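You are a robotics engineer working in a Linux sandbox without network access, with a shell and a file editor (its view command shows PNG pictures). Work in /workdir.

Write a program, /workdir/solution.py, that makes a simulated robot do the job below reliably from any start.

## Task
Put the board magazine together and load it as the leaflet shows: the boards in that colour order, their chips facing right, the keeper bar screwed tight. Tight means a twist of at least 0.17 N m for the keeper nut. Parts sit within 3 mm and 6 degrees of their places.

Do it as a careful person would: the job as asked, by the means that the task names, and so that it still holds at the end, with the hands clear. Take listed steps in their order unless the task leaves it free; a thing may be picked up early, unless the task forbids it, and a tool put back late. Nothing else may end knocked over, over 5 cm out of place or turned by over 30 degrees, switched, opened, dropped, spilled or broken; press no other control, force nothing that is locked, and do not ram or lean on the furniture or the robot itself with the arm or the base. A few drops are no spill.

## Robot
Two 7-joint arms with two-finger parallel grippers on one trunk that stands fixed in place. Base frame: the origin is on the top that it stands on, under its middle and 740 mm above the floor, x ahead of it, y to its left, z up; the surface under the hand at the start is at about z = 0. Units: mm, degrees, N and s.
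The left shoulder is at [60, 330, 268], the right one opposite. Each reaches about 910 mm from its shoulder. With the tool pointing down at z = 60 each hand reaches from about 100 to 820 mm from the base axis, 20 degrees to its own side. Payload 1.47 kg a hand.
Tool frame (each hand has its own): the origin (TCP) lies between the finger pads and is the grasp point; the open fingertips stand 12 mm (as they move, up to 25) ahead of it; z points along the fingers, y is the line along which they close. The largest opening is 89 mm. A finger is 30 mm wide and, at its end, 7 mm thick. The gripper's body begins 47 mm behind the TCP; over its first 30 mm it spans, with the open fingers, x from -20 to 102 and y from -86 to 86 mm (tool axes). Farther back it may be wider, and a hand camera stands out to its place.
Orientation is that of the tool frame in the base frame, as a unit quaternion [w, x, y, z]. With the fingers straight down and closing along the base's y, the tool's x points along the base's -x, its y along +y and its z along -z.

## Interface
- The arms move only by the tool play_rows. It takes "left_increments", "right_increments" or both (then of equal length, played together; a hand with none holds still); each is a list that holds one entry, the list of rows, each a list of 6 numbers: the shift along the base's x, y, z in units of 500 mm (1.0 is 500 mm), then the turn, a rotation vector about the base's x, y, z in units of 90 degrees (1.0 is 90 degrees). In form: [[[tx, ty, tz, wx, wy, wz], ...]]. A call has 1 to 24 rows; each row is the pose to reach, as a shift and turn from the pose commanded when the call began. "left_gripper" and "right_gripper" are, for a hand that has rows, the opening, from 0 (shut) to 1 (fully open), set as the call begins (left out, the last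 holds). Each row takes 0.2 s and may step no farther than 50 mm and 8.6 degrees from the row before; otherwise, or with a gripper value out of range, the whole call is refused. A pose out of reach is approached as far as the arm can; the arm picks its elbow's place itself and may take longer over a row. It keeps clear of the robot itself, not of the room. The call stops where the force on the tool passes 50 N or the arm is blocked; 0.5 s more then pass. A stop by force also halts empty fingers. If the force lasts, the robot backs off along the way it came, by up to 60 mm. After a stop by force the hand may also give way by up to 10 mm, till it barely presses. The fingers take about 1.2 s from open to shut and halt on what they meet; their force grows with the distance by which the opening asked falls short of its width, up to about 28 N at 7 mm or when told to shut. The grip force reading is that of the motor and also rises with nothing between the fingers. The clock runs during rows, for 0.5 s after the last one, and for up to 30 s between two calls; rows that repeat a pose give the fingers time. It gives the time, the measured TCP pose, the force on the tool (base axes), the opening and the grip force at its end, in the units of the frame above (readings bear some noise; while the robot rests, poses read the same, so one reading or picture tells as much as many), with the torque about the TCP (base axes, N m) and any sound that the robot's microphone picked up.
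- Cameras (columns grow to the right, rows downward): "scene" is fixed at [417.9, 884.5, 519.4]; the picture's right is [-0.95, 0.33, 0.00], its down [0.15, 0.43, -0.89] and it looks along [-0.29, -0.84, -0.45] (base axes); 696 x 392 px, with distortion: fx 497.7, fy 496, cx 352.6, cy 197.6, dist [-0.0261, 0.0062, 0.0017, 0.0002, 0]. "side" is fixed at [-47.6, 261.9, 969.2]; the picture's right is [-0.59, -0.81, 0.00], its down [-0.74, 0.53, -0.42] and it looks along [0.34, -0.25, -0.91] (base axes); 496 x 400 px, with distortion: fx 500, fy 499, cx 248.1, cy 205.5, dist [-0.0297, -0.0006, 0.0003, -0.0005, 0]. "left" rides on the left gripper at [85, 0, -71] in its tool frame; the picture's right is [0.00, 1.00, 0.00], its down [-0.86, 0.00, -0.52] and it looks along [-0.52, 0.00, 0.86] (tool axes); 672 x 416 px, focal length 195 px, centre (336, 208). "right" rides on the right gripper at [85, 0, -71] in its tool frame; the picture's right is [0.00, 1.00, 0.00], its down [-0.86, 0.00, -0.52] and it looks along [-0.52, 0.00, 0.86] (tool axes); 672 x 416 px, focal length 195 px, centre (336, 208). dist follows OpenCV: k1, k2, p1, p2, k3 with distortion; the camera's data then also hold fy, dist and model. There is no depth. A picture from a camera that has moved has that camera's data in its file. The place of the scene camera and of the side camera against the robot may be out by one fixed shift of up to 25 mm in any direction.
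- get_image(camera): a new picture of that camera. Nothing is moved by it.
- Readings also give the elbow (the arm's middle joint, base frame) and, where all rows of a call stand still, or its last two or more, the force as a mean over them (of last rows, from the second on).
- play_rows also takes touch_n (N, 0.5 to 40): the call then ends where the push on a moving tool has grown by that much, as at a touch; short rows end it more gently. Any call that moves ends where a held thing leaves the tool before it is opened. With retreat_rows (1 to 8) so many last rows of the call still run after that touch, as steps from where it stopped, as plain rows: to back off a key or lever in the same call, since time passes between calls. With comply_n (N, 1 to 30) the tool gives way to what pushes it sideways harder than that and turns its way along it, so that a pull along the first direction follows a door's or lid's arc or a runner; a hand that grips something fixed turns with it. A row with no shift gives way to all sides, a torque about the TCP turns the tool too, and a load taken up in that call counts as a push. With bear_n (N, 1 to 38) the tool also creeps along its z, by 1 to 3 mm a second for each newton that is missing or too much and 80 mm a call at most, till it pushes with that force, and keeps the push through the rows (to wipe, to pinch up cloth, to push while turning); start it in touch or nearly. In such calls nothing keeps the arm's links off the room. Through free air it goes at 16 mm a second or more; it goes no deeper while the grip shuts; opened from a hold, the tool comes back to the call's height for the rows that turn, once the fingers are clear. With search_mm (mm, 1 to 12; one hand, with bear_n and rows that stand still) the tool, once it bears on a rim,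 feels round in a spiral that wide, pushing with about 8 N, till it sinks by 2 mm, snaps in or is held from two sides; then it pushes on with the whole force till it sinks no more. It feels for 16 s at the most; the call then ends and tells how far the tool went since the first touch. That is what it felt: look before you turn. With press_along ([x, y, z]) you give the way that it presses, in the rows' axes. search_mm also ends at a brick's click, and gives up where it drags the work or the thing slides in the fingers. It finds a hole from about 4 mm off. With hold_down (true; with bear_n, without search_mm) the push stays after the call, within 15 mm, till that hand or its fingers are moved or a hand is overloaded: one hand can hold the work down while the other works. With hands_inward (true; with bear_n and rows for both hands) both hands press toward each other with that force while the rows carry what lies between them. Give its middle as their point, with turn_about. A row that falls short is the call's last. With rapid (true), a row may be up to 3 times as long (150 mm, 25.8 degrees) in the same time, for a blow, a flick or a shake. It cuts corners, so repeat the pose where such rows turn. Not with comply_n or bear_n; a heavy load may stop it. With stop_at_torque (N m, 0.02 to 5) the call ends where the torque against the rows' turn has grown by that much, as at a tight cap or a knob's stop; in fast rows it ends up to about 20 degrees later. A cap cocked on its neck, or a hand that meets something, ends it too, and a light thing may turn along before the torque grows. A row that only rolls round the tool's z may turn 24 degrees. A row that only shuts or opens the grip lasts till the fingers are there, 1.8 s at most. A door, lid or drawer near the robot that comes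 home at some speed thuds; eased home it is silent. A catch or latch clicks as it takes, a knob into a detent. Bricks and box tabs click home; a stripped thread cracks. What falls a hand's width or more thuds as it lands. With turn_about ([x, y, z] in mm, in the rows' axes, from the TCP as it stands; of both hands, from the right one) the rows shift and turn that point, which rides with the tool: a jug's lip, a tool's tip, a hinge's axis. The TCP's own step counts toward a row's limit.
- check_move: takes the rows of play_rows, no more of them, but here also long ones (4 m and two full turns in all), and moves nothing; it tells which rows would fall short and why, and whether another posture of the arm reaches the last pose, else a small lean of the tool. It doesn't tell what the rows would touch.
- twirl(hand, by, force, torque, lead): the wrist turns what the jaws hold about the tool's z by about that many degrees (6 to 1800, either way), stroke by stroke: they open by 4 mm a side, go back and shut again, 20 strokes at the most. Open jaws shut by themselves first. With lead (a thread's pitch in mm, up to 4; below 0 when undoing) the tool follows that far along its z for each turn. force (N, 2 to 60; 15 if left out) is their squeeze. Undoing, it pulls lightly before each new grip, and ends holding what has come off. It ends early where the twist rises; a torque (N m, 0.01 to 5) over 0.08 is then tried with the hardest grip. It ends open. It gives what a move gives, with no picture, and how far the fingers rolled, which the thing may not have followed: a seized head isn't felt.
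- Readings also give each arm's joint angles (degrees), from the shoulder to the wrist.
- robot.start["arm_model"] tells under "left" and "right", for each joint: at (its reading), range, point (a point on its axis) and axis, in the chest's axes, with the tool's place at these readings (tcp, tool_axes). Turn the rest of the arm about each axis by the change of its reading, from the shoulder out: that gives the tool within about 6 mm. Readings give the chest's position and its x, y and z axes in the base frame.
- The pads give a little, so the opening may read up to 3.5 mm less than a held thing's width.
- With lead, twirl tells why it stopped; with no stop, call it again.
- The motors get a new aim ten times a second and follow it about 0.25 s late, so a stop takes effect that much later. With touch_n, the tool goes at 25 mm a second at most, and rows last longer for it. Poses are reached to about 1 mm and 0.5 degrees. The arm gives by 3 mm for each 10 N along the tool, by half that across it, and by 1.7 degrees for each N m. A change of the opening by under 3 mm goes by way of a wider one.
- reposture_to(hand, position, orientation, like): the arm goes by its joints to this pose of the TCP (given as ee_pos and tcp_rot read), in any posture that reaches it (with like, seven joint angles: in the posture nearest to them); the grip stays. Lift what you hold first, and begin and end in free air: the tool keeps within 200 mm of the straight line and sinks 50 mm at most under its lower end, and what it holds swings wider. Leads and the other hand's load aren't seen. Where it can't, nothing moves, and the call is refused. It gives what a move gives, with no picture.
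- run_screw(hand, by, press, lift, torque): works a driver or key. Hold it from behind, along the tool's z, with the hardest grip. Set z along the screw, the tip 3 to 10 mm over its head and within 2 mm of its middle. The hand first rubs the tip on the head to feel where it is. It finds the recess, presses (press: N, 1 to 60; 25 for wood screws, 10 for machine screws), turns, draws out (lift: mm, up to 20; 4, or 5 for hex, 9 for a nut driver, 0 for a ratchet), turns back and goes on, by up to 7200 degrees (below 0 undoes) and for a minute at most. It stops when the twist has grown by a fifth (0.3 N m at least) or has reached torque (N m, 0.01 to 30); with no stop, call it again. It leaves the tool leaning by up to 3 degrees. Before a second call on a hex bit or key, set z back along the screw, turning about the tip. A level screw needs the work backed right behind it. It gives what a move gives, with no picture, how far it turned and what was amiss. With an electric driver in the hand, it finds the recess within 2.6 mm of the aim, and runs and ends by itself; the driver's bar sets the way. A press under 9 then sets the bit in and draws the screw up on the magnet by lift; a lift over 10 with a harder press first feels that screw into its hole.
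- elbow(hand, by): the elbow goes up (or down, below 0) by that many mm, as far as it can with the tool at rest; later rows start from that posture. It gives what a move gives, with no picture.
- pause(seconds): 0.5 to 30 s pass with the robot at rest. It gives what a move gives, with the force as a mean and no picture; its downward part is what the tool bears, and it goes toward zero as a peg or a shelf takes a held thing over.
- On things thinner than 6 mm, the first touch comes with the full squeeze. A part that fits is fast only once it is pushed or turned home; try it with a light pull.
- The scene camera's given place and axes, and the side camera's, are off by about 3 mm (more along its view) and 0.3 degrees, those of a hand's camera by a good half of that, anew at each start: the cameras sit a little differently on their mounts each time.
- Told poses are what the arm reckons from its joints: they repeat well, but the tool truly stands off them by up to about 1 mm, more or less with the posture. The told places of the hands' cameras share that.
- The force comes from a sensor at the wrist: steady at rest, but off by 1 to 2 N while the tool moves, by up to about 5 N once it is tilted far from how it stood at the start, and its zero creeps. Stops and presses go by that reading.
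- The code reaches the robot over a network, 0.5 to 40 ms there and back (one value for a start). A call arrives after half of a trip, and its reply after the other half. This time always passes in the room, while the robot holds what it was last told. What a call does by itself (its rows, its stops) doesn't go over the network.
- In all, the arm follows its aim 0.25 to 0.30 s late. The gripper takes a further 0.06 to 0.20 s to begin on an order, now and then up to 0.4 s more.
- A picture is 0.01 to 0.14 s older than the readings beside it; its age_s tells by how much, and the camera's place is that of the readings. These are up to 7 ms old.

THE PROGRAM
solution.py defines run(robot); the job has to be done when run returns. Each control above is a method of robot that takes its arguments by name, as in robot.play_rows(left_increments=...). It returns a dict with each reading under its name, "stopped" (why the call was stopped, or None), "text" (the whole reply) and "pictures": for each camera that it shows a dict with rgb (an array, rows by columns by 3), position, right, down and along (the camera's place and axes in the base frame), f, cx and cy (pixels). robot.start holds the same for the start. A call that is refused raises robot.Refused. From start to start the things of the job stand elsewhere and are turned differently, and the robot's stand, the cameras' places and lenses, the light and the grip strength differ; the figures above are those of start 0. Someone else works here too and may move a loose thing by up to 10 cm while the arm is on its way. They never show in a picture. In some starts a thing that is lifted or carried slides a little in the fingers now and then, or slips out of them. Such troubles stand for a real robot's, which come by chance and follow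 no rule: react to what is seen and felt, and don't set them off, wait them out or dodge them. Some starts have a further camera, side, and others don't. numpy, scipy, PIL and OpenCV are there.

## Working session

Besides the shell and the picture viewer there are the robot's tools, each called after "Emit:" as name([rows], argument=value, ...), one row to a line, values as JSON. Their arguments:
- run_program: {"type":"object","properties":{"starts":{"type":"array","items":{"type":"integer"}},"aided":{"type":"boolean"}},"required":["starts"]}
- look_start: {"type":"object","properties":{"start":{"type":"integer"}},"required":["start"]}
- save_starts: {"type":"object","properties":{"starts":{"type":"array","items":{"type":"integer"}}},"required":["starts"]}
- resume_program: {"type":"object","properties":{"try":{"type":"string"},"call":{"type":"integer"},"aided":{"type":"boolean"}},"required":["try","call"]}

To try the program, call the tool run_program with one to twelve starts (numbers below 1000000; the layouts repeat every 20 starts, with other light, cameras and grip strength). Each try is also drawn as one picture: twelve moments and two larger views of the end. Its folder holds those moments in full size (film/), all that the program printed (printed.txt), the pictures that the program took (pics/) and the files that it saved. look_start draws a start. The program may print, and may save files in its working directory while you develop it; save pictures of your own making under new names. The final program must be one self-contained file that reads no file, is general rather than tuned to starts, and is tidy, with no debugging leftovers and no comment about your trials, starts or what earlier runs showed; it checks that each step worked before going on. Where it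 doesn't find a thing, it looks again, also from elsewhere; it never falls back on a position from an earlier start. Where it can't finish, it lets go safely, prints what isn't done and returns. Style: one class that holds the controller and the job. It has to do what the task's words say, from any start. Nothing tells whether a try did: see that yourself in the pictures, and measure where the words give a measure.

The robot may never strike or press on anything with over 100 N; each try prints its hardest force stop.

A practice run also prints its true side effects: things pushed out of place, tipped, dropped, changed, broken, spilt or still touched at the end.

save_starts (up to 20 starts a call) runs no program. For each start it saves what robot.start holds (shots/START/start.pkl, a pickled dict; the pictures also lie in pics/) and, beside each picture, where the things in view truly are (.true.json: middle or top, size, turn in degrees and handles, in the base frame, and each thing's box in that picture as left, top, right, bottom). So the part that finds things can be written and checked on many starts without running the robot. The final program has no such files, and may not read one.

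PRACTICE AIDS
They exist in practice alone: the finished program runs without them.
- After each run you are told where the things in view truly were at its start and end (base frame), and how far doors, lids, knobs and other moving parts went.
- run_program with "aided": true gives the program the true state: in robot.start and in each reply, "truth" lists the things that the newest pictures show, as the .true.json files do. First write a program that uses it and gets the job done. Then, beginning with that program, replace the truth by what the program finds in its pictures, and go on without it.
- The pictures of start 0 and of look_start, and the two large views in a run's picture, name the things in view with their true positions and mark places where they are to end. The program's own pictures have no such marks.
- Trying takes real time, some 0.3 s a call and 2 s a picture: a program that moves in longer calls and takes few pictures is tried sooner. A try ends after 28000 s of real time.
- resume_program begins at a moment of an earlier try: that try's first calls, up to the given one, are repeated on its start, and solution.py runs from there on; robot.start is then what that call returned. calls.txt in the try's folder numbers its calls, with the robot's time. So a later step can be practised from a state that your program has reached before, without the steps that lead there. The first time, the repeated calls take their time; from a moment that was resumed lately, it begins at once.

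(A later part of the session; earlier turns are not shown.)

```bash
cd /workdir && cat src/a_geom.py src/b_model.py
```

```text
"""Builds the board magazine from its kit and loads it as the leaflet shows.

Poses are 4 x 4 matrices (mm). The job is planned in the kit's frame: its origin lies on the table under the
middle of the magazine's base, x points away from the robot, y to the left and z up. Every picture is first
matched to a model of the kit, so that parts, their places and the hands are all measured against the kit.
"""
from functools import lru_cache
from itertools import product
from types import SimpleNamespace

import cv2
import numpy as np
from scipy.optimize import least_squares
from scipy.spatial.transform import Rotation


# ---------------------------------------------------------------- poses

def shift(x=0.0, y=0.0, z=0.0):
    pose = np.eye(4)
    pose[:3, 3] = x, y, z
    return pose


def twist(six):
    """The pose of a shift (mm) and a rotation vector (degrees)."""
    pose = shift(*six[:3])
    pose[:3, :3] = cv2.Rodrigues(np.radians(np.array(six[3:], float)))[0]
    return pose


def untwist(pose):
    return np.r_[pose[:3, 3], Rotation.from_matrix(pose[:3, :3]).as_rotvec(degrees=True)]


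def turn(x=0.0, y=0.0, z=0.0):
    return twist([0, 0, 0, x, y, z])


def frame(origin, x, y, z):
    pose = np.eye(4)
    pose[:3] = np.column_stack([x, y, z, origin])
    return pose


def squared(pose):
    """The pose with its axes made exactly square to each other."""
    left, _, right = np.linalg.svd(pose[:3, :3])
    return frame(pose[:3, 3], *(left @ right).T)


def step_between(start, goal):
    """The shift and the rotation vector, both in the outer axes, that lead from one pose to another."""
    return np.r_[goal[:3, 3] - start[:3, 3], untwist(goal @ inverse(start))[3:]]


def stepped(start, six):
    pose = turn(*six[3:]) @ start
    pose[:3, 3] = start[:3, 3] + six[:3]
    return pose


def path_through(poses, pace):
    """The first pose, and all on the straight way through the others in steps of at most pace mm."""
    path = list(poses[:1])
    for pose in poses[1:]:
        start, step = path[-1], step_between(path[-1], pose)
        count = int(max(length(step[:3]) / pace, length(step[3:]) / 7.8)) + 1
        path += [stepped(start, step * k / count) for k in range(1, count + 1)]
    return path


def moved(pose, points):
    return np.asarray(points, float) @ pose[..., :3, :3].swapaxes(-1, -2) + (
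        pose[:3, 3] if pose.ndim == 2 else pose[:, None, :3, 3])


def unit(vector):
    return vector / np.maximum(np.linalg.norm(vector, axis=-1, keepdims=True), 1e-9)


def heading(pose):
    return np.degrees(np.arctan2(pose[1, 0], pose[0, 0]))


def lean_of(pose):
    """The angle between the pose's z and straight up."""
    return np.degrees(np.arccos(np.clip(pose[2, 2], -1, 1)))


inverse = np.linalg.inv
length = np.linalg.norm
DOWN = turn(y=180)


# ---------------------------------------------------------------- solids: boxes and cylinders

SOLID = np.dtype([('box', float, (4, 4)), ('paint', 'U8'), ('round', bool)])


def solid(x, y, z, paint='robot', is_round=False):
    """A box, or the upright cylinder in it. Each side is given as its two ends or as half its length."""
    ends = np.array([sorted(side) if np.ndim(side) else (-side, side) for side in (x, y, z)], float)
    box = shift(*ends.mean(1)) @ np.diag([*np.diff(ends)[:, 0] / 2, 1])
    return np.array([(box, paint, is_round)], SOLID)


def placed(pose, solids):
    solids = solids.copy()
    solids['box'] = pose @ solids['box']
    return solids


def joined(*groups):
    return np.concatenate([np.zeros(0, SOLID), *groups])


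def swept(solids):
    """The solids on a short way up and a longer one down."""
    return joined(*(placed(shift(z=z), solids) for z in (30, 0, -40, -80)))


def strut(start, end, half_x, half_y, is_round=False):
    """A link of the robot from one point to another."""
    along = unit(np.subtract(end, start))
    across = unit(np.cross(along, (1, 0, 0) if abs(along[0]) < 0.9 else (0, 1, 0)))
    link = solid(half_x, half_y, (0, length(np.subtract(end, start))), is_round=is_round)
    return placed(frame(start, np.cross(across, along), across, along), link)


def clearance(first, second, most=60.0):
    """The gap between two groups of solids, by separating axes; below zero where they overlap."""
    def bounds(solids):
        return solids['box'][:, :3, 3], np.abs(solids['box'][:, :3, :3]).sum(2)

    def extent(solids, axes):
        span = np.abs(axes @ solids['box'][:, :3, :3])
        flat = np.where(solids['round'][:, None], np.hypot(span[..., 0], span[..., 1]), span[..., :2].sum(2))
        return flat + span[..., 2]

    (middle_a, half_a), (middle_b, half_b) = bounds(first), bounds(second)
    i, j = np.nonzero((np.abs(middle_a[:, None] - middle_b) - half_a[:, None] - half_b).max(2) < most)
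    if not len(i):
        return most
    a, b, apart = first[i], second[j], (middle_a[i] - middle_b[j])[:, None]
    axes_a, axes_b = (unit(s['box'][:, :3, :3].swapaxes(1, 2)) for s in (a, b))
    radial = [apart - (apart * axes).sum(2, keepdims=True) * axes for axes in (axes_a, axes_b)]
    crossed = np.cross(axes_a[:, :, None], axes_b[:, None]).reshape(-1, 9, 3)
    axes = np.concatenate([axes_a, axes_b, crossed, *radial], 1)
    gaps = np.abs((unit(axes) * apart).sum(2)) - extent(a, unit(axes)) - extent(b, unit(axes))
    return min(most, np.where(length(axes, axis=2) > 1e-3, gaps, -np.inf).max(1).min())


def cast(origin, rays, solids):
    """For each ray: how many ray lengths away it first meets a solid, and which one (-1 for none)."""
    into = inverse(solids['box'])
    start = moved(into, [origin]).astype(np.float32)
    along = (rays @ into[:, :3, :3].swapaxes(1, 2)).astype(np.float32)
    along[np.abs(along) < 1e-9] = 1e-9
    middle, half = -start / along, 1 / np.abs(along)
    enter, leave = (middle - half).max(2), (middle + half).min(2)
    start, along, is_round = start[solids['round'], :, :2], along[solids['round'], :, :2], solids['round']
    speed = (along ** 2).sum(2)
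    middle = -(start * along).sum(2) / speed
    room = 1 - ((start + middle[..., None] * along) ** 2).sum(2)
    half = np.sign(room) * np.sqrt(np.abs(room) / speed)
    enter[is_round] = np.maximum(enter[is_round], middle - half)
    leave[is_round] = np.minimum(leave[is_round], middle + half)
    enter[(enter > leave) | (enter < 0)] = np.inf
    reach = enter.min(0)
    return reach, np.where(np.isfinite(reach), enter.argmin(0), -1)


def prism_edges(sides):
    """The edges of a unit prism: both ends and the normals of the two faces that meet there."""
    edges = []
    for k in range(sides):
        a, b, face, next_face = ((np.cos(t), np.sin(t), 0) for t in
                                 2 * np.pi / sides * (k + np.array([-0.5, 0.5, 0, 1])))
        a, b = (np.array(end) / np.cos(np.pi / sides) for end in (a, b))
        up = np.array([0, 0, 1])
        edges += [(a + up, b + up, face, up), (a - up, b - up, face, -up), (b - up, b + up, face, next_face)]
    return np.array(edges, float)


EDGES = {False: prism_edges(4), True: prism_edges(24)}


# ---------------------------------------------------------------- the kit and its parts

PAINT = {'table': (72, 88, 106), 'beige': (134, 126, 110), 'foam': (166, 135, 135), 'grey': (136, 137, 141),
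         'label': (200, 194, 182), 'black': (36, 35, 34), 'groove': (8, 8, 8), 'bright': (205, 205, 210),
         'steel': (100, 101, 104), 'yellow': (156, 130, 44), 'red': (125, 36, 36), 'green': (34, 96, 58),
         'blue': (33, 56, 104), 'paper': (175, 172, 165), 'room': (140, 137, 128)}
COLOURS = ('red', 'green', 'blue')
SIDES = (1, -1)
STUD_Y, STUD_TOP = 123.5, 136.5
WALL_X, PLATE_Y = 38.3, 95.5
GROOVES = 77.0 - 22.0 * np.arange(8)

KIT = joined(
    solid((-69, 181), 360, (0, 8), 'beige'),
    solid(56, 138, (8, 28), 'grey'),
    solid((-54, -48), 30, (28, 28.3), 'label'),
    solid((118, 174), 118.3, (8, 20), 'foam'),
    *(solid((-2, 174.6), (s * 175.3, s * 304.1), (8, 20), 'foam') for s in SIDES),
    *(solid((-46, -26), (s * 162, s * 286), (8, 20), 'foam') for s in SIDES))
KIT_FITTINGS = joined(
    solid((-370, 440), 620, (-50, 0), 'table'),
    *(solid((75, 101), (s * 76, s * 84), (8, 16), 'foam') for s in SIDES),
    *(placed(shift(y=s * STUD_Y), solid(radius, radius, (28, top), 'steel', True))
      for s in SIDES for radius, top in ((7, 117), (4, STUD_TOP))))

GROUND = joined(KIT_FITTINGS[:1], KIT[:1])

LEAFLET_LEAN = 60.0
LEAFLET = joined(placed(turn(y=-LEAFLET_LEAN), solid((0, 297), 210, (-4, 0), 'paper')),
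                 solid((0, 190), 210, (-4, 0), 'paper'))
PLAN_HEIGHT, PLAN_Y, PLAN_SCALE = 45.6, -99.8, 0.614


def wall_solids():
    """Like all flat parts, the wall lies along its x with its top toward z. Its ribs face -y."""
    return joined(solid(108, 2, (-36, 14), 'black'), solid(93.3, 2, (14, 36), 'black'),
                  solid(88, (-5, -2), (-22, 36), 'black'),
                  *(solid((s * 97.7, s * 108), 2, (14, 36), 'black') for s in SIDES),
                  *(solid((x - 1.2, x + 1.2), (-5.05, -4.9), (-22, 30), 'groove') for x in GROOVES))


def plate_solids():
    return joined(solid(52, 2, (0, 22), 'yellow'), solid(36.1, 2, (-22, 0), 'yellow'),
                  *(solid((s * 40.5, s * 52), 2, (-22, 0), 'yellow') for s in SIDES))


def board_solids(colour):
    """The chips face -y."""
    return joined(solid(36, 0.8, 44, colour), solid(30, 3.5, (32, 44), colour),
                  solid((-28, -20), (-6.8, -0.8), 24, 'black'), solid((19.5, 28.5), (-6.8, -0.8), 24, 'green'),
                  solid(7, (-3.3, -0.8), (-8, 13), 'black'))


def bar_solids():
    return joined(solid(135, 11, 3.9, 'steel'), solid(135, 11, (3.9, 4), 'bright'),
                  *(placed(shift(x=s * STUD_Y), solid(4.5, 4.5, (4, 4.05), 'black', True)) for s in SIDES))


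def nut_solids():
    """A thumb nut: a disc round the origin, with its hub below."""
    return joined(solid(12, 12, 4, 'red', True), solid(6, 6, (-10, -4), 'red', True),
                  solid(3, 3, (-10.05, 4.05), 'black', True))


# ---------------------------------------------------------------- the robot

HANDS = ('left', 'right')
SIDE, OTHER = {'left': 1, 'right': -1}, {'left': 'right', 'right': 'left'}
HOVER = 60.0
FULL_OPENING = 88.8
CAMERA = squared(frame((85, 0, -71), (0, 1, 0), (-0.857, 0, -0.515), (-0.515, 0, 0.857)))
PARKED = np.array([30.0, -35.0, 0.0, 78.0, 0.0, 72.0, 0.0])
# The mast between the arms, and the room's wall behind the table.
STAND = joined(solid(52, 52, (0, 85), is_round=True), solid((-110, 72), 26, (85, 117)),
               strut((-10, 0, 110), (-110, 0, 510), 16, 16, True), solid((680, 720), 1500, (0, 1500)))


def fingertip(opening):
    """How far the fingertips stand ahead of the TCP."""
    return np.sqrt(55 ** 2 - (opening / 2 - 8.7) ** 2) - 30


@lru_cache(maxsize=64)
def hand_solids(opening):
    """The gripper, its camera and the wrist, in the tool's frame."""
    tip, gap = fingertip(opening), opening / 2
    knee_y, knee_z = (np.interp(opening, (0, 30, 60, 89), run) for run in ((46, 60, 71, 80), (-43, -48, -56, -68)))
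    fingers = [piece for s in SIDES for piece in (
        solid(16, (s * gap, s * (gap + 7)), (tip - 40, tip)),
        solid(8.5, (s * gap, s * (gap + 14.6)), (tip - 40, tip - 10.5)),
        solid(6, (s * gap, s * (gap + 21)), (tip - 50, tip - 34)),
        strut((0, s * (gap + 15), tip - 42), (0, s * knee_y, knee_z), 6, 6),
        strut((0, s * knee_y, knee_z), (0, s * 42, -82), 6, 6),
        strut((0, s * (gap + 8), tip - 40), (0, s * 16, -62), 14, 6))]
    return joined(*fingers, solid((-25, 35), 54, (-80, -47)), solid(38, 54, (-150, -80)),
                  solid(39, 39, (-290, -150), is_round=True), solid((-57, -30), 16, (-120, -80)),
                  solid((35, 80), 8, (-125, -88)), solid((66, 108), 20, (-104, -62)))


def arm_model(start, hand):
    given, chest = start['arm_model'][hand], np.array(start['chest position'])
    axes = unit(np.array(given['axis'], float))
    return SimpleNamespace(at=np.array(given['at']), limits=np.array(given['range']).T, axes=axes,
                           points=np.array(given['point']) + chest, cross=np.cross(axes[:, None], -np.eye(3)),
                           tool=squared(frame(given['tcp'] + chest, *given['tool_axes'])))


def forward(arm, joints):
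    """The tool's pose, and a point on each joint's axis with that axis."""
    angle = np.radians(joints - arm.at)[:, None, None]
    links = np.tile(np.eye(4), (7, 1, 1))
    links[:, :3, :3] += np.sin(angle) * arm.cross + (1 - np.cos(angle)) * (arm.cross @ arm.cross)
    links[:, :3, 3] = arm.points - np.einsum('kij,kj->ki', links[:, :3, :3], arm.points)
    for k in range(1, 7):
        links[k] = links[k - 1] @ links[k]
    points = np.einsum('kij,kj->ki', links[:, :3, :3], arm.points) + links[:, :3, 3]
    return links[6] @ arm.tool, points, np.einsum('kij,kj->ki', links[:, :3, :3], arm.axes)


def follow(arm, goal, joints, rounds=8, elbow_up=0, limit=3):
    """The joint angles that the least change leads to at the goal, or None if they are out of range.
    In the first elbow_up rounds the elbow is also raised, and the wrist's rolls may wrap round."""
    joints = np.array(joints, float)
    for k in range(rounds):
        tool, points, axes = forward(arm, joints)
        error = np.r_[(goal - tool)[:3, 3] / 300, cv2.Rodrigues(goal[:3, :3] @ tool[:3, :3].T)[0][:, 0]]
        if k >= elbow_up and length(error) < 1e-3:
            inside = (joints > arm.limits[0] + limit) & (joints < arm.limits[1] - limit)
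            return joints if inside.all() else None
        jacobian = np.vstack([np.cross(axes, tool[:3, 3] - points).T / 300, axes.T])
        solver = jacobian.T @ inverse(jacobian @ jacobian.T + 1e-4 * np.eye(6))
        change = solver @ error
        if k < elbow_up:
            rise = np.r_[np.cross(axes[:3], points[3] - points[:3])[:, 2] / 300, 0, 0, 0, 0]
            rise[2] -= 0.15 * np.radians(joints[2])
            change += (np.eye(7) - solver @ jacobian) @ rise
        joints += np.degrees(change) * min(1, 0.35 / max(np.abs(change).max(), 1e-9))
        if elbow_up:
            joints[[4, 6]] = (joints[[4, 6]] + 180) % 360 - 180
            joints[[3, 5]] = np.maximum(joints[[3, 5]], 5)
    return None


def posture(arm, goal):
    """Joint angles with the elbow up that reach the goal, or None."""
    wrist = moved(goal, (0, 0, -250)) - arm.points[0]
    joints = np.array([arm.axes[0, 2] * np.degrees(np.arctan2(wrist[1], wrist[0])), -15, 0, 140, 0, 65, 0])
    tool, _, axes = forward(arm, joints)
    joints[6] = step_between(tool, goal)[3:] @ axes[6]
    return follow(arm, goal, joints, rounds=40, elbow_up=22)


def strain(joints):
    """A cost for a posture: least with the elbow well bent, and high where it is folded or stretched out."""
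    return abs(joints[3] - 130) / 50 + max(joints[3] - 170, 0) / 3 + max(55 - joints[3], 0) / 10


def arm_solids(arm, joints):
    """The column in two pieces, the shoulder, which bulges inward, and the links of the arm, in the base frame."""
    _, points, axes = forward(arm, joints)
    foot = points[0] * (1, 1, 0)
    return joined(strut(foot, foot + (0, 0, 14), 64, 64, True), strut(foot, points[0] + (0, 0, 45), 48, 48, True),
                  strut(points[1], points[1] - 135 * np.sign(foot[1]) * axes[1], 55, 55, True),
                  strut(0.55 * points[1] + 0.45 * points[3], points[3], 52, 52, True),
                  strut(points[3], points[5], 48, 48, True), strut(points[5], points[6], 42, 42, True))


# ---------------------------------------------------------------- how each kind of part is handled

X, Y, Z = np.eye(3)


def grasps(width, point, toward, across, tilts, cost=0.0, placing=True, aside=0.0):
    """Ways to hold a part with the fingertips at a point of it, or aside of that, as tool poses in the part's
    frame. A grasp that is not for placing only serves to pick the part up and get a better hold of it."""
    return [SimpleNamespace(width=width, cost=cost + abs(tilt) / 15, placing=placing,
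                            pose=frame(point, np.cross(way, toward), way, toward) @ turn(y=tilt)
                            @ shift(aside * np.sign(tilt), 0, -fingertip(width)))
            for way in (across, -across) for tilt in {*tilts, *(-tilt for tilt in tilts)}]


def edge_grasps(width, across, places):
    """Ways to take a part that lies on one face by two opposite edges."""
    return [grasp for s in SIDES for place, cost in places for depth in (6, 4.5, 3, 1.5)
            for grasp in grasps(width, place + s * depth * Y, s * Y, across, (0, 15, 30), cost - depth / 2 + 3, False)]


def pinches(width, toward, places):
    """Ways to pinch a thin part that leans on something by the edge that is free."""
    return [grasp for place in places for grasp in grasps(width, place, toward, Y, (0, 20, 40), 0, False)]


def kind(name, half, ways, stroke, needed, drop, turns=(0,), flips=(), search=False, play=0.0, slack=18):
    """half: half the part's size. stroke: how far it goes down from first meeting its seat; needed: how much
    of that holds it; drop: how far above its seat it may be let go. turns: about its z, the ways it may be put
    in; flips: the turns after which it looks much the same; search: whether it may feel for its seat;
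    play: the kit's axis along which its seat leaves it free; slack: how much wider the fingers may open for it."""
    return SimpleNamespace(name=name, half=np.array(half, float), thin=half[1] <= 2, grasps=ways, stroke=stroke,
                           needed=needed, drop=drop, turns=turns, flips=flips, search=search, play=play, slack=slack)


HALF_TURNS = (turn(x=180), turn(y=180), turn(z=180))
WALL = kind('wall', (108, 2, 36), [
    *(grasp for x in (0, -12, 12) for grasp in grasps(7, (x, -1.5, 12), -Z, Y, (0, 12), abs(x) / 8)),
    *edge_grasps(72, Z, [(x * X, abs(abs(x) - 36) / 12) for x in (-54, -36, -18, 18, 36, 54)]),
    *pinches(7, Z, [(x, -1.5, -10) for x in (0, -35, 35, -70, 70)]),
    *pinches(7, -Z, [(x, -1.5, 16) for x in (-70, 70)]),
    *(grasp for s in SIDES for grasp in pinches(4, -s * X, [(s * 91, 0, z) for z in (0, -18)]))],
    stroke=14, needed=11.5, drop=1, flips=HALF_TURNS, search=True, play=Y)
PLATE = kind('end plate', (52, 2, 22), [
    *(grasp for x, tilts in ((15, (0,)), (7, (15, 22)), (0, (22, 30, 38))) for s in SIDES[:1 + bool(x)]
      for depth in (16, 12) for grasp in grasps(4, (s * x, 0, 22 - depth), -Z, Y, tilts, x / 15 + 12 - 0.75 * depth)),
    *edge_grasps(44, Z, [(x * X, (32 - abs(x)) / 8) for x in (-32, -20, 20, 32)]),
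    *pinches(4, Z, [(x, 0, -9) for x in (0, -25, 25)]),
    *(grasp for s in SIDES for grasp in pinches(4, -s * X, [(s * 37, 0, z) for z in (4, -6)]))],
    stroke=44, needed=26, drop=17, turns=(0, 180), flips=HALF_TURNS[:1], search=True)
BOARD = kind('board', (36, 0.8, 44), [
    *(grasp for x in (0, -10, 10) for grasp in grasps(7, (x, 0, 25), -Z, Y, (0, 10, 20), abs(x) / 5)),
    *edge_grasps(72, X, [(z * Z, abs(z) / 15) for z in (-28, -14, 0, 14)]),
    *pinches(1.6, Z, [(x, 0, -31) for x in (0, -16, 16)]),
    *(grasp for s in SIDES for grasp in pinches(7.6, -s * X, [(s * 17, -3, z) for z in (0, -14)]))],
    stroke=58, needed=30, drop=14, flips=HALF_TURNS)
BAR = kind('keeper bar', (135, 11, 4), [
    *(grasp for x in (0, -10, 10) for roll in (0, -11, 11, -20, 20) for depth in (4.5, 3.5)
      for toward, across in [moved(turn(x=roll), (-Z, Y))]
      for grasp in grasps(22 + abs(roll) / 12, x * X + depth * toward, toward, across, (0,),
                          abs(x) / 4 + abs(roll) / 15 - depth + 4.5)),
    *(grasp for s in SIDES for x in (-40, 40) for grasp in grasps(8, (x, 6 * s, 0), s * Y, Z, (0,), 0, False))],
    stroke=19.5, needed=11, drop=6, turns=(0, 180), search=True, slack=4.5)
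NUT = kind('keeper nut', (12, 12, 4), [
    *(grasp for yaw in range(0, 180, 15) for depth in (7, 4, 1.5) for aside in (0, 8, -8)
      for grasp in grasps(24, -depth * Z, -Z, moved(turn(z=yaw), Y), (15, 30, 45, 60) if aside else (0, 15, 30, 45),
                          (7 - depth) / 4 + abs(aside) / 12, aside=aside)),
    *(grasp for yaw in range(0, 180, 15) for grasp in grasps(12, -5.7 * Z, Z, moved(turn(z=yaw), Y), (0,), 0, False))],
    stroke=5.7, needed=3.5, drop=0, turns=range(0, 360, 30), flips=HALF_TURNS[:1], search=True, play=Z)
NUT_STARTED, NUT_HOME, NUT_TWIST = 141.0, 135.0, 0.25


def part(of_kind, solids, pose, goal=None):
    """A part. pose: where it was last seen, and sure: whether it should still be there; store: its place in the kit;
    goal: its place in the magazine; hand, hold and grasp: who holds it, its pose in that tool's frame, and how."""
    return SimpleNamespace(kind=of_kind, solids=solids, pose=pose, sure=pose is not None, store=pose, goal=goal,
                           hand=None, hold=None, grasp=None)


def crowding(of_kind, grasp):
    """A cost for a first grasp: how little room it leaves for the other hand to take the part over."""
    giver = placed(grasp.pose, hand_solids(grasp.width))
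    gap = max(clearance(giver, placed(other.pose, hand_solids(other.width + 14)), 20) - other.cost
              for other in of_kind.grasps if other.placing and other.cost < 1.6)
    return (20 - gap) / 2 + 40 * (gap < 7)


def foot_of(item):
    """The middle of the lower edge of a thin part that stands in a slot, with upright axes; else None."""
    if not item.kind.thin or item.hand or lean_of(item.pose) > 11:
        return None
    return shift(*moved(item.pose, -item.kind.half[2] * Z)) @ turn(z=heading(item.pose))


def steadied(item):
    """The pose in which to grip a part: upright if it leans in a slot, level if it is thick and seems to tilt."""
    foot = foot_of(item)
    if foot is not None:
        return foot @ shift(z=item.kind.half[2])
    if not item.kind.thin and not item.hand and lean_of(item.pose) < 13:
        return shift(*item.pose[:3, 3]) @ turn(z=heading(item.pose))
    return item.pose


def error_of(item):
    """How far the part is from its goal: the shift in the kit's axes, and the angle."""
    errors = [step_between(item.goal @ turn(z=yaw), item.pose) for yaw in item.kind.turns]
    angle = lean_of(item.pose) if item.kind is NUT else min(length(error[3:]) for error in errors)
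    return errors[0][:3], angle


def rests_of_nut(point, known):
    """The ways in which a nut can lie under a point: on its hub, on its back, tipped over or on its rim."""
    poses = []
    for yaw, lean in ((0, 0), (0, 180), *product(range(0, 360, 45), (45, 90))):
        pose = shift(*point + 15 * Z) @ turn(z=yaw) @ turn(x=lean)
        for _ in range(4):
            pose = shift(z=-max(clearance(placed(pose, nut_solids()), known), 0)) @ pose
        poses.append(pose)
    return poses


def is_near(pose, place):
    return length(step_between(place, pose) / (5, 5, 5, 10, 10, 10)) < 1


def is_home(item):
    if item.hand or not item.sure:
        return False
    offset, angle = error_of(item)
    return length(offset[:2]) < 3.3 and -8 < offset[2] < 2.2 and angle < (20 if item.kind is NUT else 4.5)


def stands_high(item):
    """Whether the part is in its seat, but has not gone all the way down."""
    offset, angle = error_of(item)
    return item.kind is not NUT and length(offset[:2]) < 4.5 and 0 < offset[2] < item.kind.stroke and angle < 10
```

```bash
cd /workdir && cat src/c_vision.py
```

```text
# ---------------------------------------------------------------- pictures

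def tint(rgb):
    """Lightness and two colour ratios, as logarithms: shade and colour cast drop out of their differences."""
    red, green, blue = np.moveaxis(np.asarray(rgb, np.float32) + 12, -1, 0)
    return np.stack([0.35 * np.log(red + green + blue), np.log(red / green), np.log((red + green) / (2 * blue))], -1)


TINT = {paint: tint(rgb) for paint, rgb in PAINT.items()}


def make_view(picture):
    """A hand camera's picture, balanced on the white of the gripper at its lower edge."""
    rgb = picture['rgb'].astype(np.float32)
    white = np.median(rgb[-45:-5, rgb.shape[1] // 2 - 100:rgb.shape[1] // 2 + 100].reshape(-1, 3), 0) + 1
    rgb *= np.clip(white.mean() / white, 0.8, 1.25)
    told = squared(frame(*(picture[key] for key in ('position', 'right', 'down', 'along'))))
    return SimpleNamespace(rgb=rgb, tint=tint(rgb), focal=picture['f'], told=told,
                           centre=np.array([picture['cx'], picture['cy']]) - 0.5)


def project(view, points):
    """The pixels of points, and their depths."""
    local = (points - view.pose[:3, 3]) @ view.pose[:3, :3]
    return view.centre + view.focal * local[..., :2] / np.maximum(local[..., 2:], 1), local[..., 2]


def rays_through(view, pixels):
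    """The rays through pixels, each one unit deep."""
    return np.column_stack([(pixels - view.centre) / view.focal, np.ones(len(pixels))]) @ view.pose[:3, :3].T


def in_picture(view, pixels, margin=4):
    return ((pixels > margin) & (pixels < np.array(view.rgb.shape[1::-1]) - 1 - margin)).all(-1)


def sample(image, pixels):
    grid = pixels.reshape(len(pixels), -1, 2).astype(np.float32)
    values = cv2.remap(image, grid, None, cv2.INTER_LINEAR, borderMode=cv2.BORDER_REPLICATE)
    return values.reshape(pixels.shape[:-1] + image.shape[2:])


def silhouette(eye, piece, spacing):
    """Points on the outline of one solid, with the outline's direction there."""
    edges = EDGES[bool(piece['round'])]
    facing = edges[:, 2:] @ moved(inverse(piece['box']), eye) > 1
    ends = moved(piece['box'], edges[facing[:, 0] != facing[:, 1], :2])
    span = ends[:, 1] - ends[:, 0]
    counts = np.maximum(np.round(length(span, axis=1) / spacing).astype(int), int(piece['round']))
    share = np.concatenate([[]] + [(np.arange(n) + 0.5) / max(n, 1) for n in counts])
    edge = np.repeat(np.arange(len(ends)), counts)
    return ends[edge, 0] + share[:, None] * span[edge], unit(span)[edge]


def outline(view, solids, others, spacing):
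    """The points where the solids should stand out in the picture: for each its place, its pixel,
    the outward direction there and the change of tint that is expected across it."""
    eye, scene = view.pose[:3, 3], joined(solids, others, view.robot)
    found = [silhouette(eye, piece, spacing) for piece in solids]
    points, along = (np.vstack(column) for column in zip(*found))
    owner = np.repeat(np.arange(len(solids)), [len(f[0]) for f in found])
    pixels, depth = project(view, points)
    keep = (depth > 20) & in_picture(view, pixels) & (solids['paint'][owner] != 'steel')
    points, along, owner, pixels, depth = (a[keep] for a in (points, along, owner, pixels, depth))
    normal = unit(project(view, points + along)[0] - pixels)[:, ::-1] * (1, -1)
    inward = project(view, 0.98 * points + 0.02 * solids['box'][owner, :3, 3])[0] - pixels
    normal *= -np.sign((inward * normal).sum(1, keepdims=True))
    probes = np.vstack([pixels - 1.2 * normal, pixels + 1.5 * normal, pixels])
    reach, hit = (a.reshape(3, -1) for a in cast(eye, rays_through(view, probes), scene))
    paints = np.append(scene['paint'], 'room')
    tints = np.array([TINT.get(paint, TINT['room']) for paint in paints])
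    contrast = tints[owner] - tints[hit[1]]
    contrast[(np.abs(contrast[:, 0]) < 0.11) | (hit[1] < 0) | (paints[hit[1]] == 'robot'), 0] = 0
    keep = ((paints[hit[0]] == paints[owner]) & (hit[0] >= 0) & (hit[0] < len(solids)) & (reach[2] > depth - 1.5)
            & (length(contrast, axis=1) > np.where(paints[hit[1]] == 'robot', 0.3, 0.08)))
    return points[keep], pixels[keep], normal[keep], contrast[keep]


def edge_profiles(view, pose, solids, others, offsets, spacing):
    """Across each outline point: how well the picture shows the expected edge at each offset (pixels), how
    sharply it changes there, and how far the point moves across for each part of a small twist of the pose."""
    points, pixels, normal, contrast = outline(view, placed(pose, solids), others, spacing)
    if not len(points):
        return np.zeros((0, len(offsets))), np.zeros((0, len(offsets))), np.zeros((0, 6))
    wider = np.r_[offsets[0] - (1, 0.5), offsets, offsets[-1] + (0.5, 1)]
    line = pixels[:, None] + wider[:, None] * normal[:, None]
    sideways = (normal[:, ::-1] * (1, -1))[:, None]
    tints, rgb = (sum(sample(image, line + k * sideways) for k in (-1.2, 0, 1.2)) / 3 for image in (view.tint, view.rgb))
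    match = np.einsum('nsc,nc->ns', tints[:, :-4] - tints[:, 4:], contrast / (contrast ** 2).sum(1, keepdims=True))
    sharpness = length(rgb[:, 1:-3] - rgb[:, 3:-1], axis=2)
    depth = project(view, points)[1][:, None]
    across = np.column_stack([normal * view.focal, -((pixels - view.centre) * normal).sum(1)]) / depth
    across = across @ view.pose[:3, :3].T @ pose[:3, :3]
    return match, sharpness, np.hstack([across, np.radians(np.cross(moved(inverse(pose), points), across))])


def best_twist(match, slopes, offsets, spread):
    """Searches the twists within about twice the spread for the one that lays most points on edges."""
    random = np.random.default_rng(0)
    some = random.permutation(len(match))[:350]
    match, slopes = np.clip(match[some] / 0.5, 0, 1).astype(np.float32), slopes[some]
    best = np.zeros((1, 6))
    for scale, blur in ((1.0, 3.0), (0.45, 2.0), (0.2, 1.2), (0.08, 0.6)):
        soft = cv2.GaussianBlur(match, (25, 1), blur)
        tried = np.vstack([best, best[random.integers(len(best), size=1200)]
                           + random.normal(size=(1200, 6)) * spread * scale])
        index = np.clip(np.round((tried @ slopes.T - offsets[0]) * 2).astype(int), 0, len(offsets) - 1)
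        score = soft[np.arange(len(soft)), index].mean(1) - 0.002 * ((tried / spread) ** 2).sum(1)
        best = tried[np.argsort(-score)[:12]]
    return best[0]


def fit_pose(views, solids, others, guess, spread, pivot=None, spacing=2.0):
    """Moves solids from a guessed pose till their outline lies on the edges in the views. The spread tells how far
    the guess may be out (mm and degrees), in its own frame or the pivot's. Also gives the share of the outline seen."""
    pose = pivot = guess if pivot is None else pivot
    solids, spread = placed(inverse(pivot) @ guess, solids), np.array(spread, float)
    for reach, window in ((30, None), (6, 2.5), (4, 1.5)):
        offsets = np.arange(-reach, reach + 0.1, 0.5)
        match, sharpness, slopes = (np.vstack(column) for column in zip(
            *(edge_profiles(view, pose, solids, others, offsets, spacing) for view in views)))
        if len(match) < 12:
            return guess, 0.0
        if window is None:
            pose = pose @ twist(best_twist(match, slopes, offsets, spread))
            continue
        rows, change, so_far = np.arange(len(match)), np.zeros(6), untwist(inverse(pivot) @ pose)
        for _ in range(4):
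            peak = np.where(np.abs(offsets - (slopes @ change)[:, None]) <= window, match, -9).argmax(1)
            seen = match[rows, peak] > 0.15
            close = np.abs(offsets - offsets[peak, None]) <= 1
            peak = np.clip(np.where(close, sharpness, -1).argmax(1), 1, len(offsets) - 2)
            before, top, after = (sharpness[rows, peak + k] for k in (-1, 0, 1))
            bend = np.minimum(before - 2 * top + after, -1e-6)
            found = offsets[peak] + np.clip(0.25 * (before - after) / bend, -0.25, 0.25)
            for _ in range(3):
                weight = seen / (1 + ((found - slopes @ change) / (0.3 * window)) ** 2) / 0.8 ** 2
                change = np.linalg.solve((slopes.T * weight) @ slopes + np.diag(spread ** -2),
                                         slopes.T @ (weight * found) - so_far / spread ** 2)
        pose = pose @ twist(change)
    return pose @ inverse(pivot) @ guess, float(np.mean(seen & (np.abs(found - slopes @ change) < 1.0)))


def misfit(tints, expected):
    """From 0 to 1: how unlike the expected tint these are, with allowance for light and shade."""
    change = tints - expected
    light = np.maximum(np.maximum(change[..., 0] - 0.17, -change[..., 0] - 0.27), 0) / 0.1
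    colour = length(change[..., 1:], axis=-1) / (0.09 + 0.5 * length(expected[..., 1:], axis=-1)
                                                 + 0.4 * np.maximum(1.95 - expected[..., 0], 0))
    return np.minimum(light ** 2 + colour ** 2, 1)


def find_kit(view):
    """The kit's rough place in the frame of the view's pose, by sliding its colours over the table."""
    cell, reach = 5, 400
    x, y = np.mgrid[-350:950:cell, -900:900:cell]
    pixels, depth = project(view, np.stack([x, y, np.full_like(x, 15)], -1))
    tints, seen = sample(view.tint, pixels), in_picture(view, pixels) & (depth > 20)
    gain = {paint: ((misfit(tints, TINT['table']) - misfit(tints, TINT[paint]) - 0.4) * seen).astype(np.float32)
            for paint in ('beige', 'grey', 'foam')}
    across = np.mgrid[-reach:reach:cell, -reach:reach:cell]
    rays = np.column_stack([*across.reshape(2, -1), np.full(across[0].size, -1e5)])
    found = []
    for yaw in range(-40, 41, 2):
        hit = cast((0, 0, 1e5), rays, placed(turn(z=yaw), KIT))[1].reshape(across[0].shape)
        paints = np.append(KIT['paint'], 'table')[hit]
        score = sum(cv2.matchTemplate(gain[paint], np.float32(paints == paint), cv2.TM_CCORR) for paint in gain)
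        best = np.unravel_index(score.argmax(), score.shape)
        found.append((score[best], x[best] + reach, y[best] + reach, yaw))
    return shift(*max(found)[1:3]) @ turn(z=max(found)[3])


def calibrate(views):
    """How the camera truly sits on its mount: the correction with which the kit stands still in all views."""
    def errors(unknown):
        mount, kit = twist(unknown[:6]), shift(*unknown[6:8]) @ turn(z=unknown[8])
        return np.concatenate([unknown[:6] / (2, 2, 3, 0.25, 0.25, 0.25)] + [
            untwist(inverse(view.told @ mount) @ kit @ view.pose) / (0.8, 0.8, 0.8, 0.12, 0.12, 0.12) for view in views])

    kit = views[0].told @ inverse(views[0].pose)
    return twist(least_squares(errors, np.r_[np.zeros(6), kit[:2, 3], heading(kit)], loss='soft_l1').x[:6])


def blobs(mask, least):
    """The middles of the patches of a mask, the largest first."""
    _, _, stats, middles = cv2.connectedComponentsWithStats(mask.astype(np.uint8))
    order = 1 + np.argsort(-stats[1:, cv2.CC_STAT_AREA])
    return middles[order[stats[order, cv2.CC_STAT_AREA] >= least]]


def colour_at(view, points):
    """The paint of a board or a plate that shows at these points, or None."""
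    pixels, depth = project(view, points)
    if not (in_picture(view, pixels) & (depth > 20)).all():
        return None
    hue = np.median(sample(view.tint, pixels), 0)[1:]
    paint = max((*COLOURS, 'yellow'), key=lambda paint: unit(TINT[paint][1:]) @ hue)
    return paint if unit(TINT[paint][1:]) @ hue > max(0.25, 0.85 * length(hue)) else None


def read_leaflet(view):
    """Finds the leaflet's plan of the magazine by its two red nuts. Gives the leaflet's pose and the boards'
    colours from left to right, or None."""
    sheet = shift(z=4) @ turn(y=-LEAFLET_LEAN)
    plan = shift(PLAN_HEIGHT, PLAN_Y) @ np.diag([PLAN_SCALE, PLAN_SCALE, 1, 1])
    middle, eye = (sheet @ plan)[:3, 3], view.pose[:3, 3]
    rays = rays_through(view, blobs(view.tint[..., 1] > 0.5, 20))
    spots = [eye + ray * (middle[2] - eye[2]) / ray[2] for ray in rays if ray[2] < -0.1]
    for left, right in ((a, b) for a in spots for b in spots if a[1] - b[1] > 90):
        scale = length(left - right) / (2 * STUD_Y * PLAN_SCALE)
        if abs(scale - 1) > 0.08:
            continue
        left, right = (eye + (spot - eye) / scale for spot in (left, right))
        along = unit(left - right)
        leaflet = frame((left + right) / 2, np.cross(along, (0, 0, 1)), along, (0, 0, 1)) @ shift(*-middle)
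        colours = [colour_at(view, moved(leaflet @ sheet @ plan, [(s * x, y, 0) for s in SIDES for x in range(15, 27)]))
                   for y in GROOVES]
        if all(colour in COLOURS for colour in colours):
            return leaflet @ shift(z=4 - leaflet[2, 3]), colours
    return None


def compare(view, known):
    """Notes in the view how far away the known things are at each pixel, and how unlike them the pixel looks."""
    stride, scene, (height, width) = 4, joined(known, view.robot), view.rgb.shape[:2]
    rows, columns = np.mgrid[stride / 2:height:stride, stride / 2:width:stride] - 0.5
    rays = rays_through(view, np.column_stack([columns.ravel(), rows.ravel()]))
    reach, hit = (np.concatenate(column).reshape(rows.shape) for column in zip(
        *(cast(view.pose[:3, 3], some, scene) for some in np.array_split(rays, 8))))
    paints = np.append(scene['paint'], 'robot')[hit]
    paints[(reach > 900) | np.isin(paints, ('paper', 'steel'))] = 'robot'

    def enlarged(coarse):
        return cv2.resize(coarse.astype(np.float32), (width, height), interpolation=cv2.INTER_NEAREST)

    view.depth, view.odd = enlarged(np.minimum(reach, 2000)), np.ones((height, width), np.float32)
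    for paint in np.unique(paints):
        near = cv2.dilate(enlarged(paints == paint), np.ones((7, 7))) > 0
        view.odd[near] = np.minimum(view.odd[near], misfit(view.tint[near], TINT[paint]) if paint in TINT else 0)


def evidence(views, solids):
    """In pixels: how much better the solids explain what the compared views show than the known things do."""
    total, tints = 0.0, np.array([TINT[paint] for paint in solids['paint']])
    for view in views:
        corners, depth = project(view, moved(solids['box'], EDGES[False][:, 0]).reshape(-1, 3))
        low, high = np.clip([corners.min(0), corners.max(0) + 1], 0, view.rgb.shape[1::-1]).astype(int)
        rows, columns = np.mgrid[low[1]:high[1], low[0]:high[0]].reshape(2, -1)
        if len(rows) and depth.min() > 5:
            reach, hit = cast(view.pose[:3, 3], rays_through(view, np.column_stack([columns, rows])), solids)
            gain = view.odd[rows, columns] - misfit(view.tint[rows, columns], tints[hit])
            total += gain[reach < view.depth[rows, columns] + 5].sum()
    return total


def surface(piece, random, count=90):
    """Points spread over a solid's surface, with outward normals as long as the area that each stands for."""
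    half = length(piece['box'][:3, :3], axis=0)
    areas = 8 * half.prod() / half
    axis = random.choice(3, count, p=areas / areas.sum())
    points = random.uniform(-1, 1, (count, 3))
    normals = np.eye(3)[axis] * np.sign(points)
    points = np.where(normals, normals, points)
    if piece['round']:
        points[:, :2] = unit(points[:, :2]) * np.abs(points[:, :2]).max(1, keepdims=True)
        normals[axis < 2] = points[axis < 2] * (1, 1, 0)
    return moved(piece['box'], points), normals * areas.sum() / count


def search_poses(views, bulk):
    """Rough poses for one solid anywhere in the compared views: a swarm of poses closes in on the
    unexplained pixels of its colour. Gives the best few that differ."""
    random = np.random.default_rng(0)
    points, normals = surface(bulk, random)
    gains = [view.odd - misfit(view.tint, TINT[bulk['paint']]) for view in views]
    seeds = []
    for view, gain in zip(views, gains):
        rows, columns = np.nonzero(cv2.erode(gain, np.ones((3, 3))) > 0.4)
        rays = rays_through(view, np.column_stack([columns, rows]))
        seeds.append(view.pose[:3, 3] + rays * view.depth[rows, columns, None]
                     - rays / np.maximum(-rays[:, 2:], 0.3) * random.exponential(20, (len(rays), 1)))
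    seeds = np.vstack(seeds)
    if len(seeds) < 8:
        return []

    def scores(poses):
        at, outward = moved(poses, points), normals @ poses[:, :3, :3].swapaxes(1, 2)
        total = -20.0 * np.maximum(-at[..., 2].min(1), 0) - 2.0 * poses[:, 2, 3]
        for view, gain in zip(views, gains):
            pixels, depth = project(view, at)
            area = np.maximum((outward * (view.pose[:3, 3] - at)).sum(2), 0) * view.focal ** 2 / np.maximum(depth, 60) ** 3
            shown = in_picture(view, pixels) & (depth > 20) & (depth < sample(view.depth, pixels) + 5)
            total += (sample(gain, pixels) * area * shown).sum(1)
        return total

    def random_poses(turns, places):
        poses = np.tile(np.eye(4), (len(places), 1, 1))
        poses[:, :3, :3], poses[:, :3, 3] = turns.as_matrix(), places
        return poses

    angles = random.uniform(0, 360, (3000, 3))
    angles[:2000, 1] = 90 * random.integers(2, size=2000)
    angles[:1500, 2] = 0
    swarm = random_poses(Rotation.from_euler('ZXY', angles, degrees=True), seeds[random.integers(len(seeds), size=3000)])
    swarm = swarm[np.argsort(-scores(swarm))[:150]]
    for scale in np.geomspace(1, 0.06, 18):
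        steps = random.normal(size=(len(swarm) * 12, 6)) * scale * (12, 12, 12, 20, 20, 20)
        steps[::12] = 0
        tried = np.repeat(swarm, 12, 0) @ random_poses(Rotation.from_rotvec(steps[:, 3:], degrees=True), steps[:, :3])
        score = scores(tried).reshape(-1, 12)
        best = (12 * np.arange(len(swarm)) + score.argmax(1))[np.argsort(-score.max(1))]
        swarm = tried[best[:max(30, int(0.85 * len(best)))]]
    different = []
    for pose in swarm:
        if all(length((pose - other)[:3, 3]) > 8 or np.abs(np.diag(pose[:3, :3].T @ other[:3, :3])).max() < 0.97
               for other in different):
            different.append(pose)
    return different[:3]


def ranked_fits(views, solids, known, guesses, spread, pivot=None):
    """Fits the solids from each guessed pose. For each it gives the pose, the share of its outline that is seen
    and its evidence; first for the one that explains the compared views best."""
    fits = [fit_pose(views, solids, known, guess, spread, pivot) for guess in guesses]
    return sorted(((pose, seen, evidence(views, placed(pose, solids))) for pose, seen in fits),
                  key=lambda fit: -fit[2] * (1 + fit[1]))


def edge_score(views, solids, known):
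    """How many more of the solids' outline points are seen in the views than are missed."""
    matches = (edge_profiles(view, np.eye(4), solids, known, np.arange(-1, 1.1, 0.5), 2.0)[0] for view in views)
    return sum(np.clip(match.max(1) / 0.2 - 1, -1, 1).sum() for match in matches)


def best_by_edges(views, solids, known, guesses, spread, pivot):
    """Fits the solids from guesses that fill much the same space. Gives the pose whose details show best,
    and the share of its outline that is seen."""
    fits = [fit_pose(views, solids, known, guess, spread, pivot) for guess in guesses]
    return max(fits, key=lambda fit: edge_score(views, placed(fit[0], solids), known))
```

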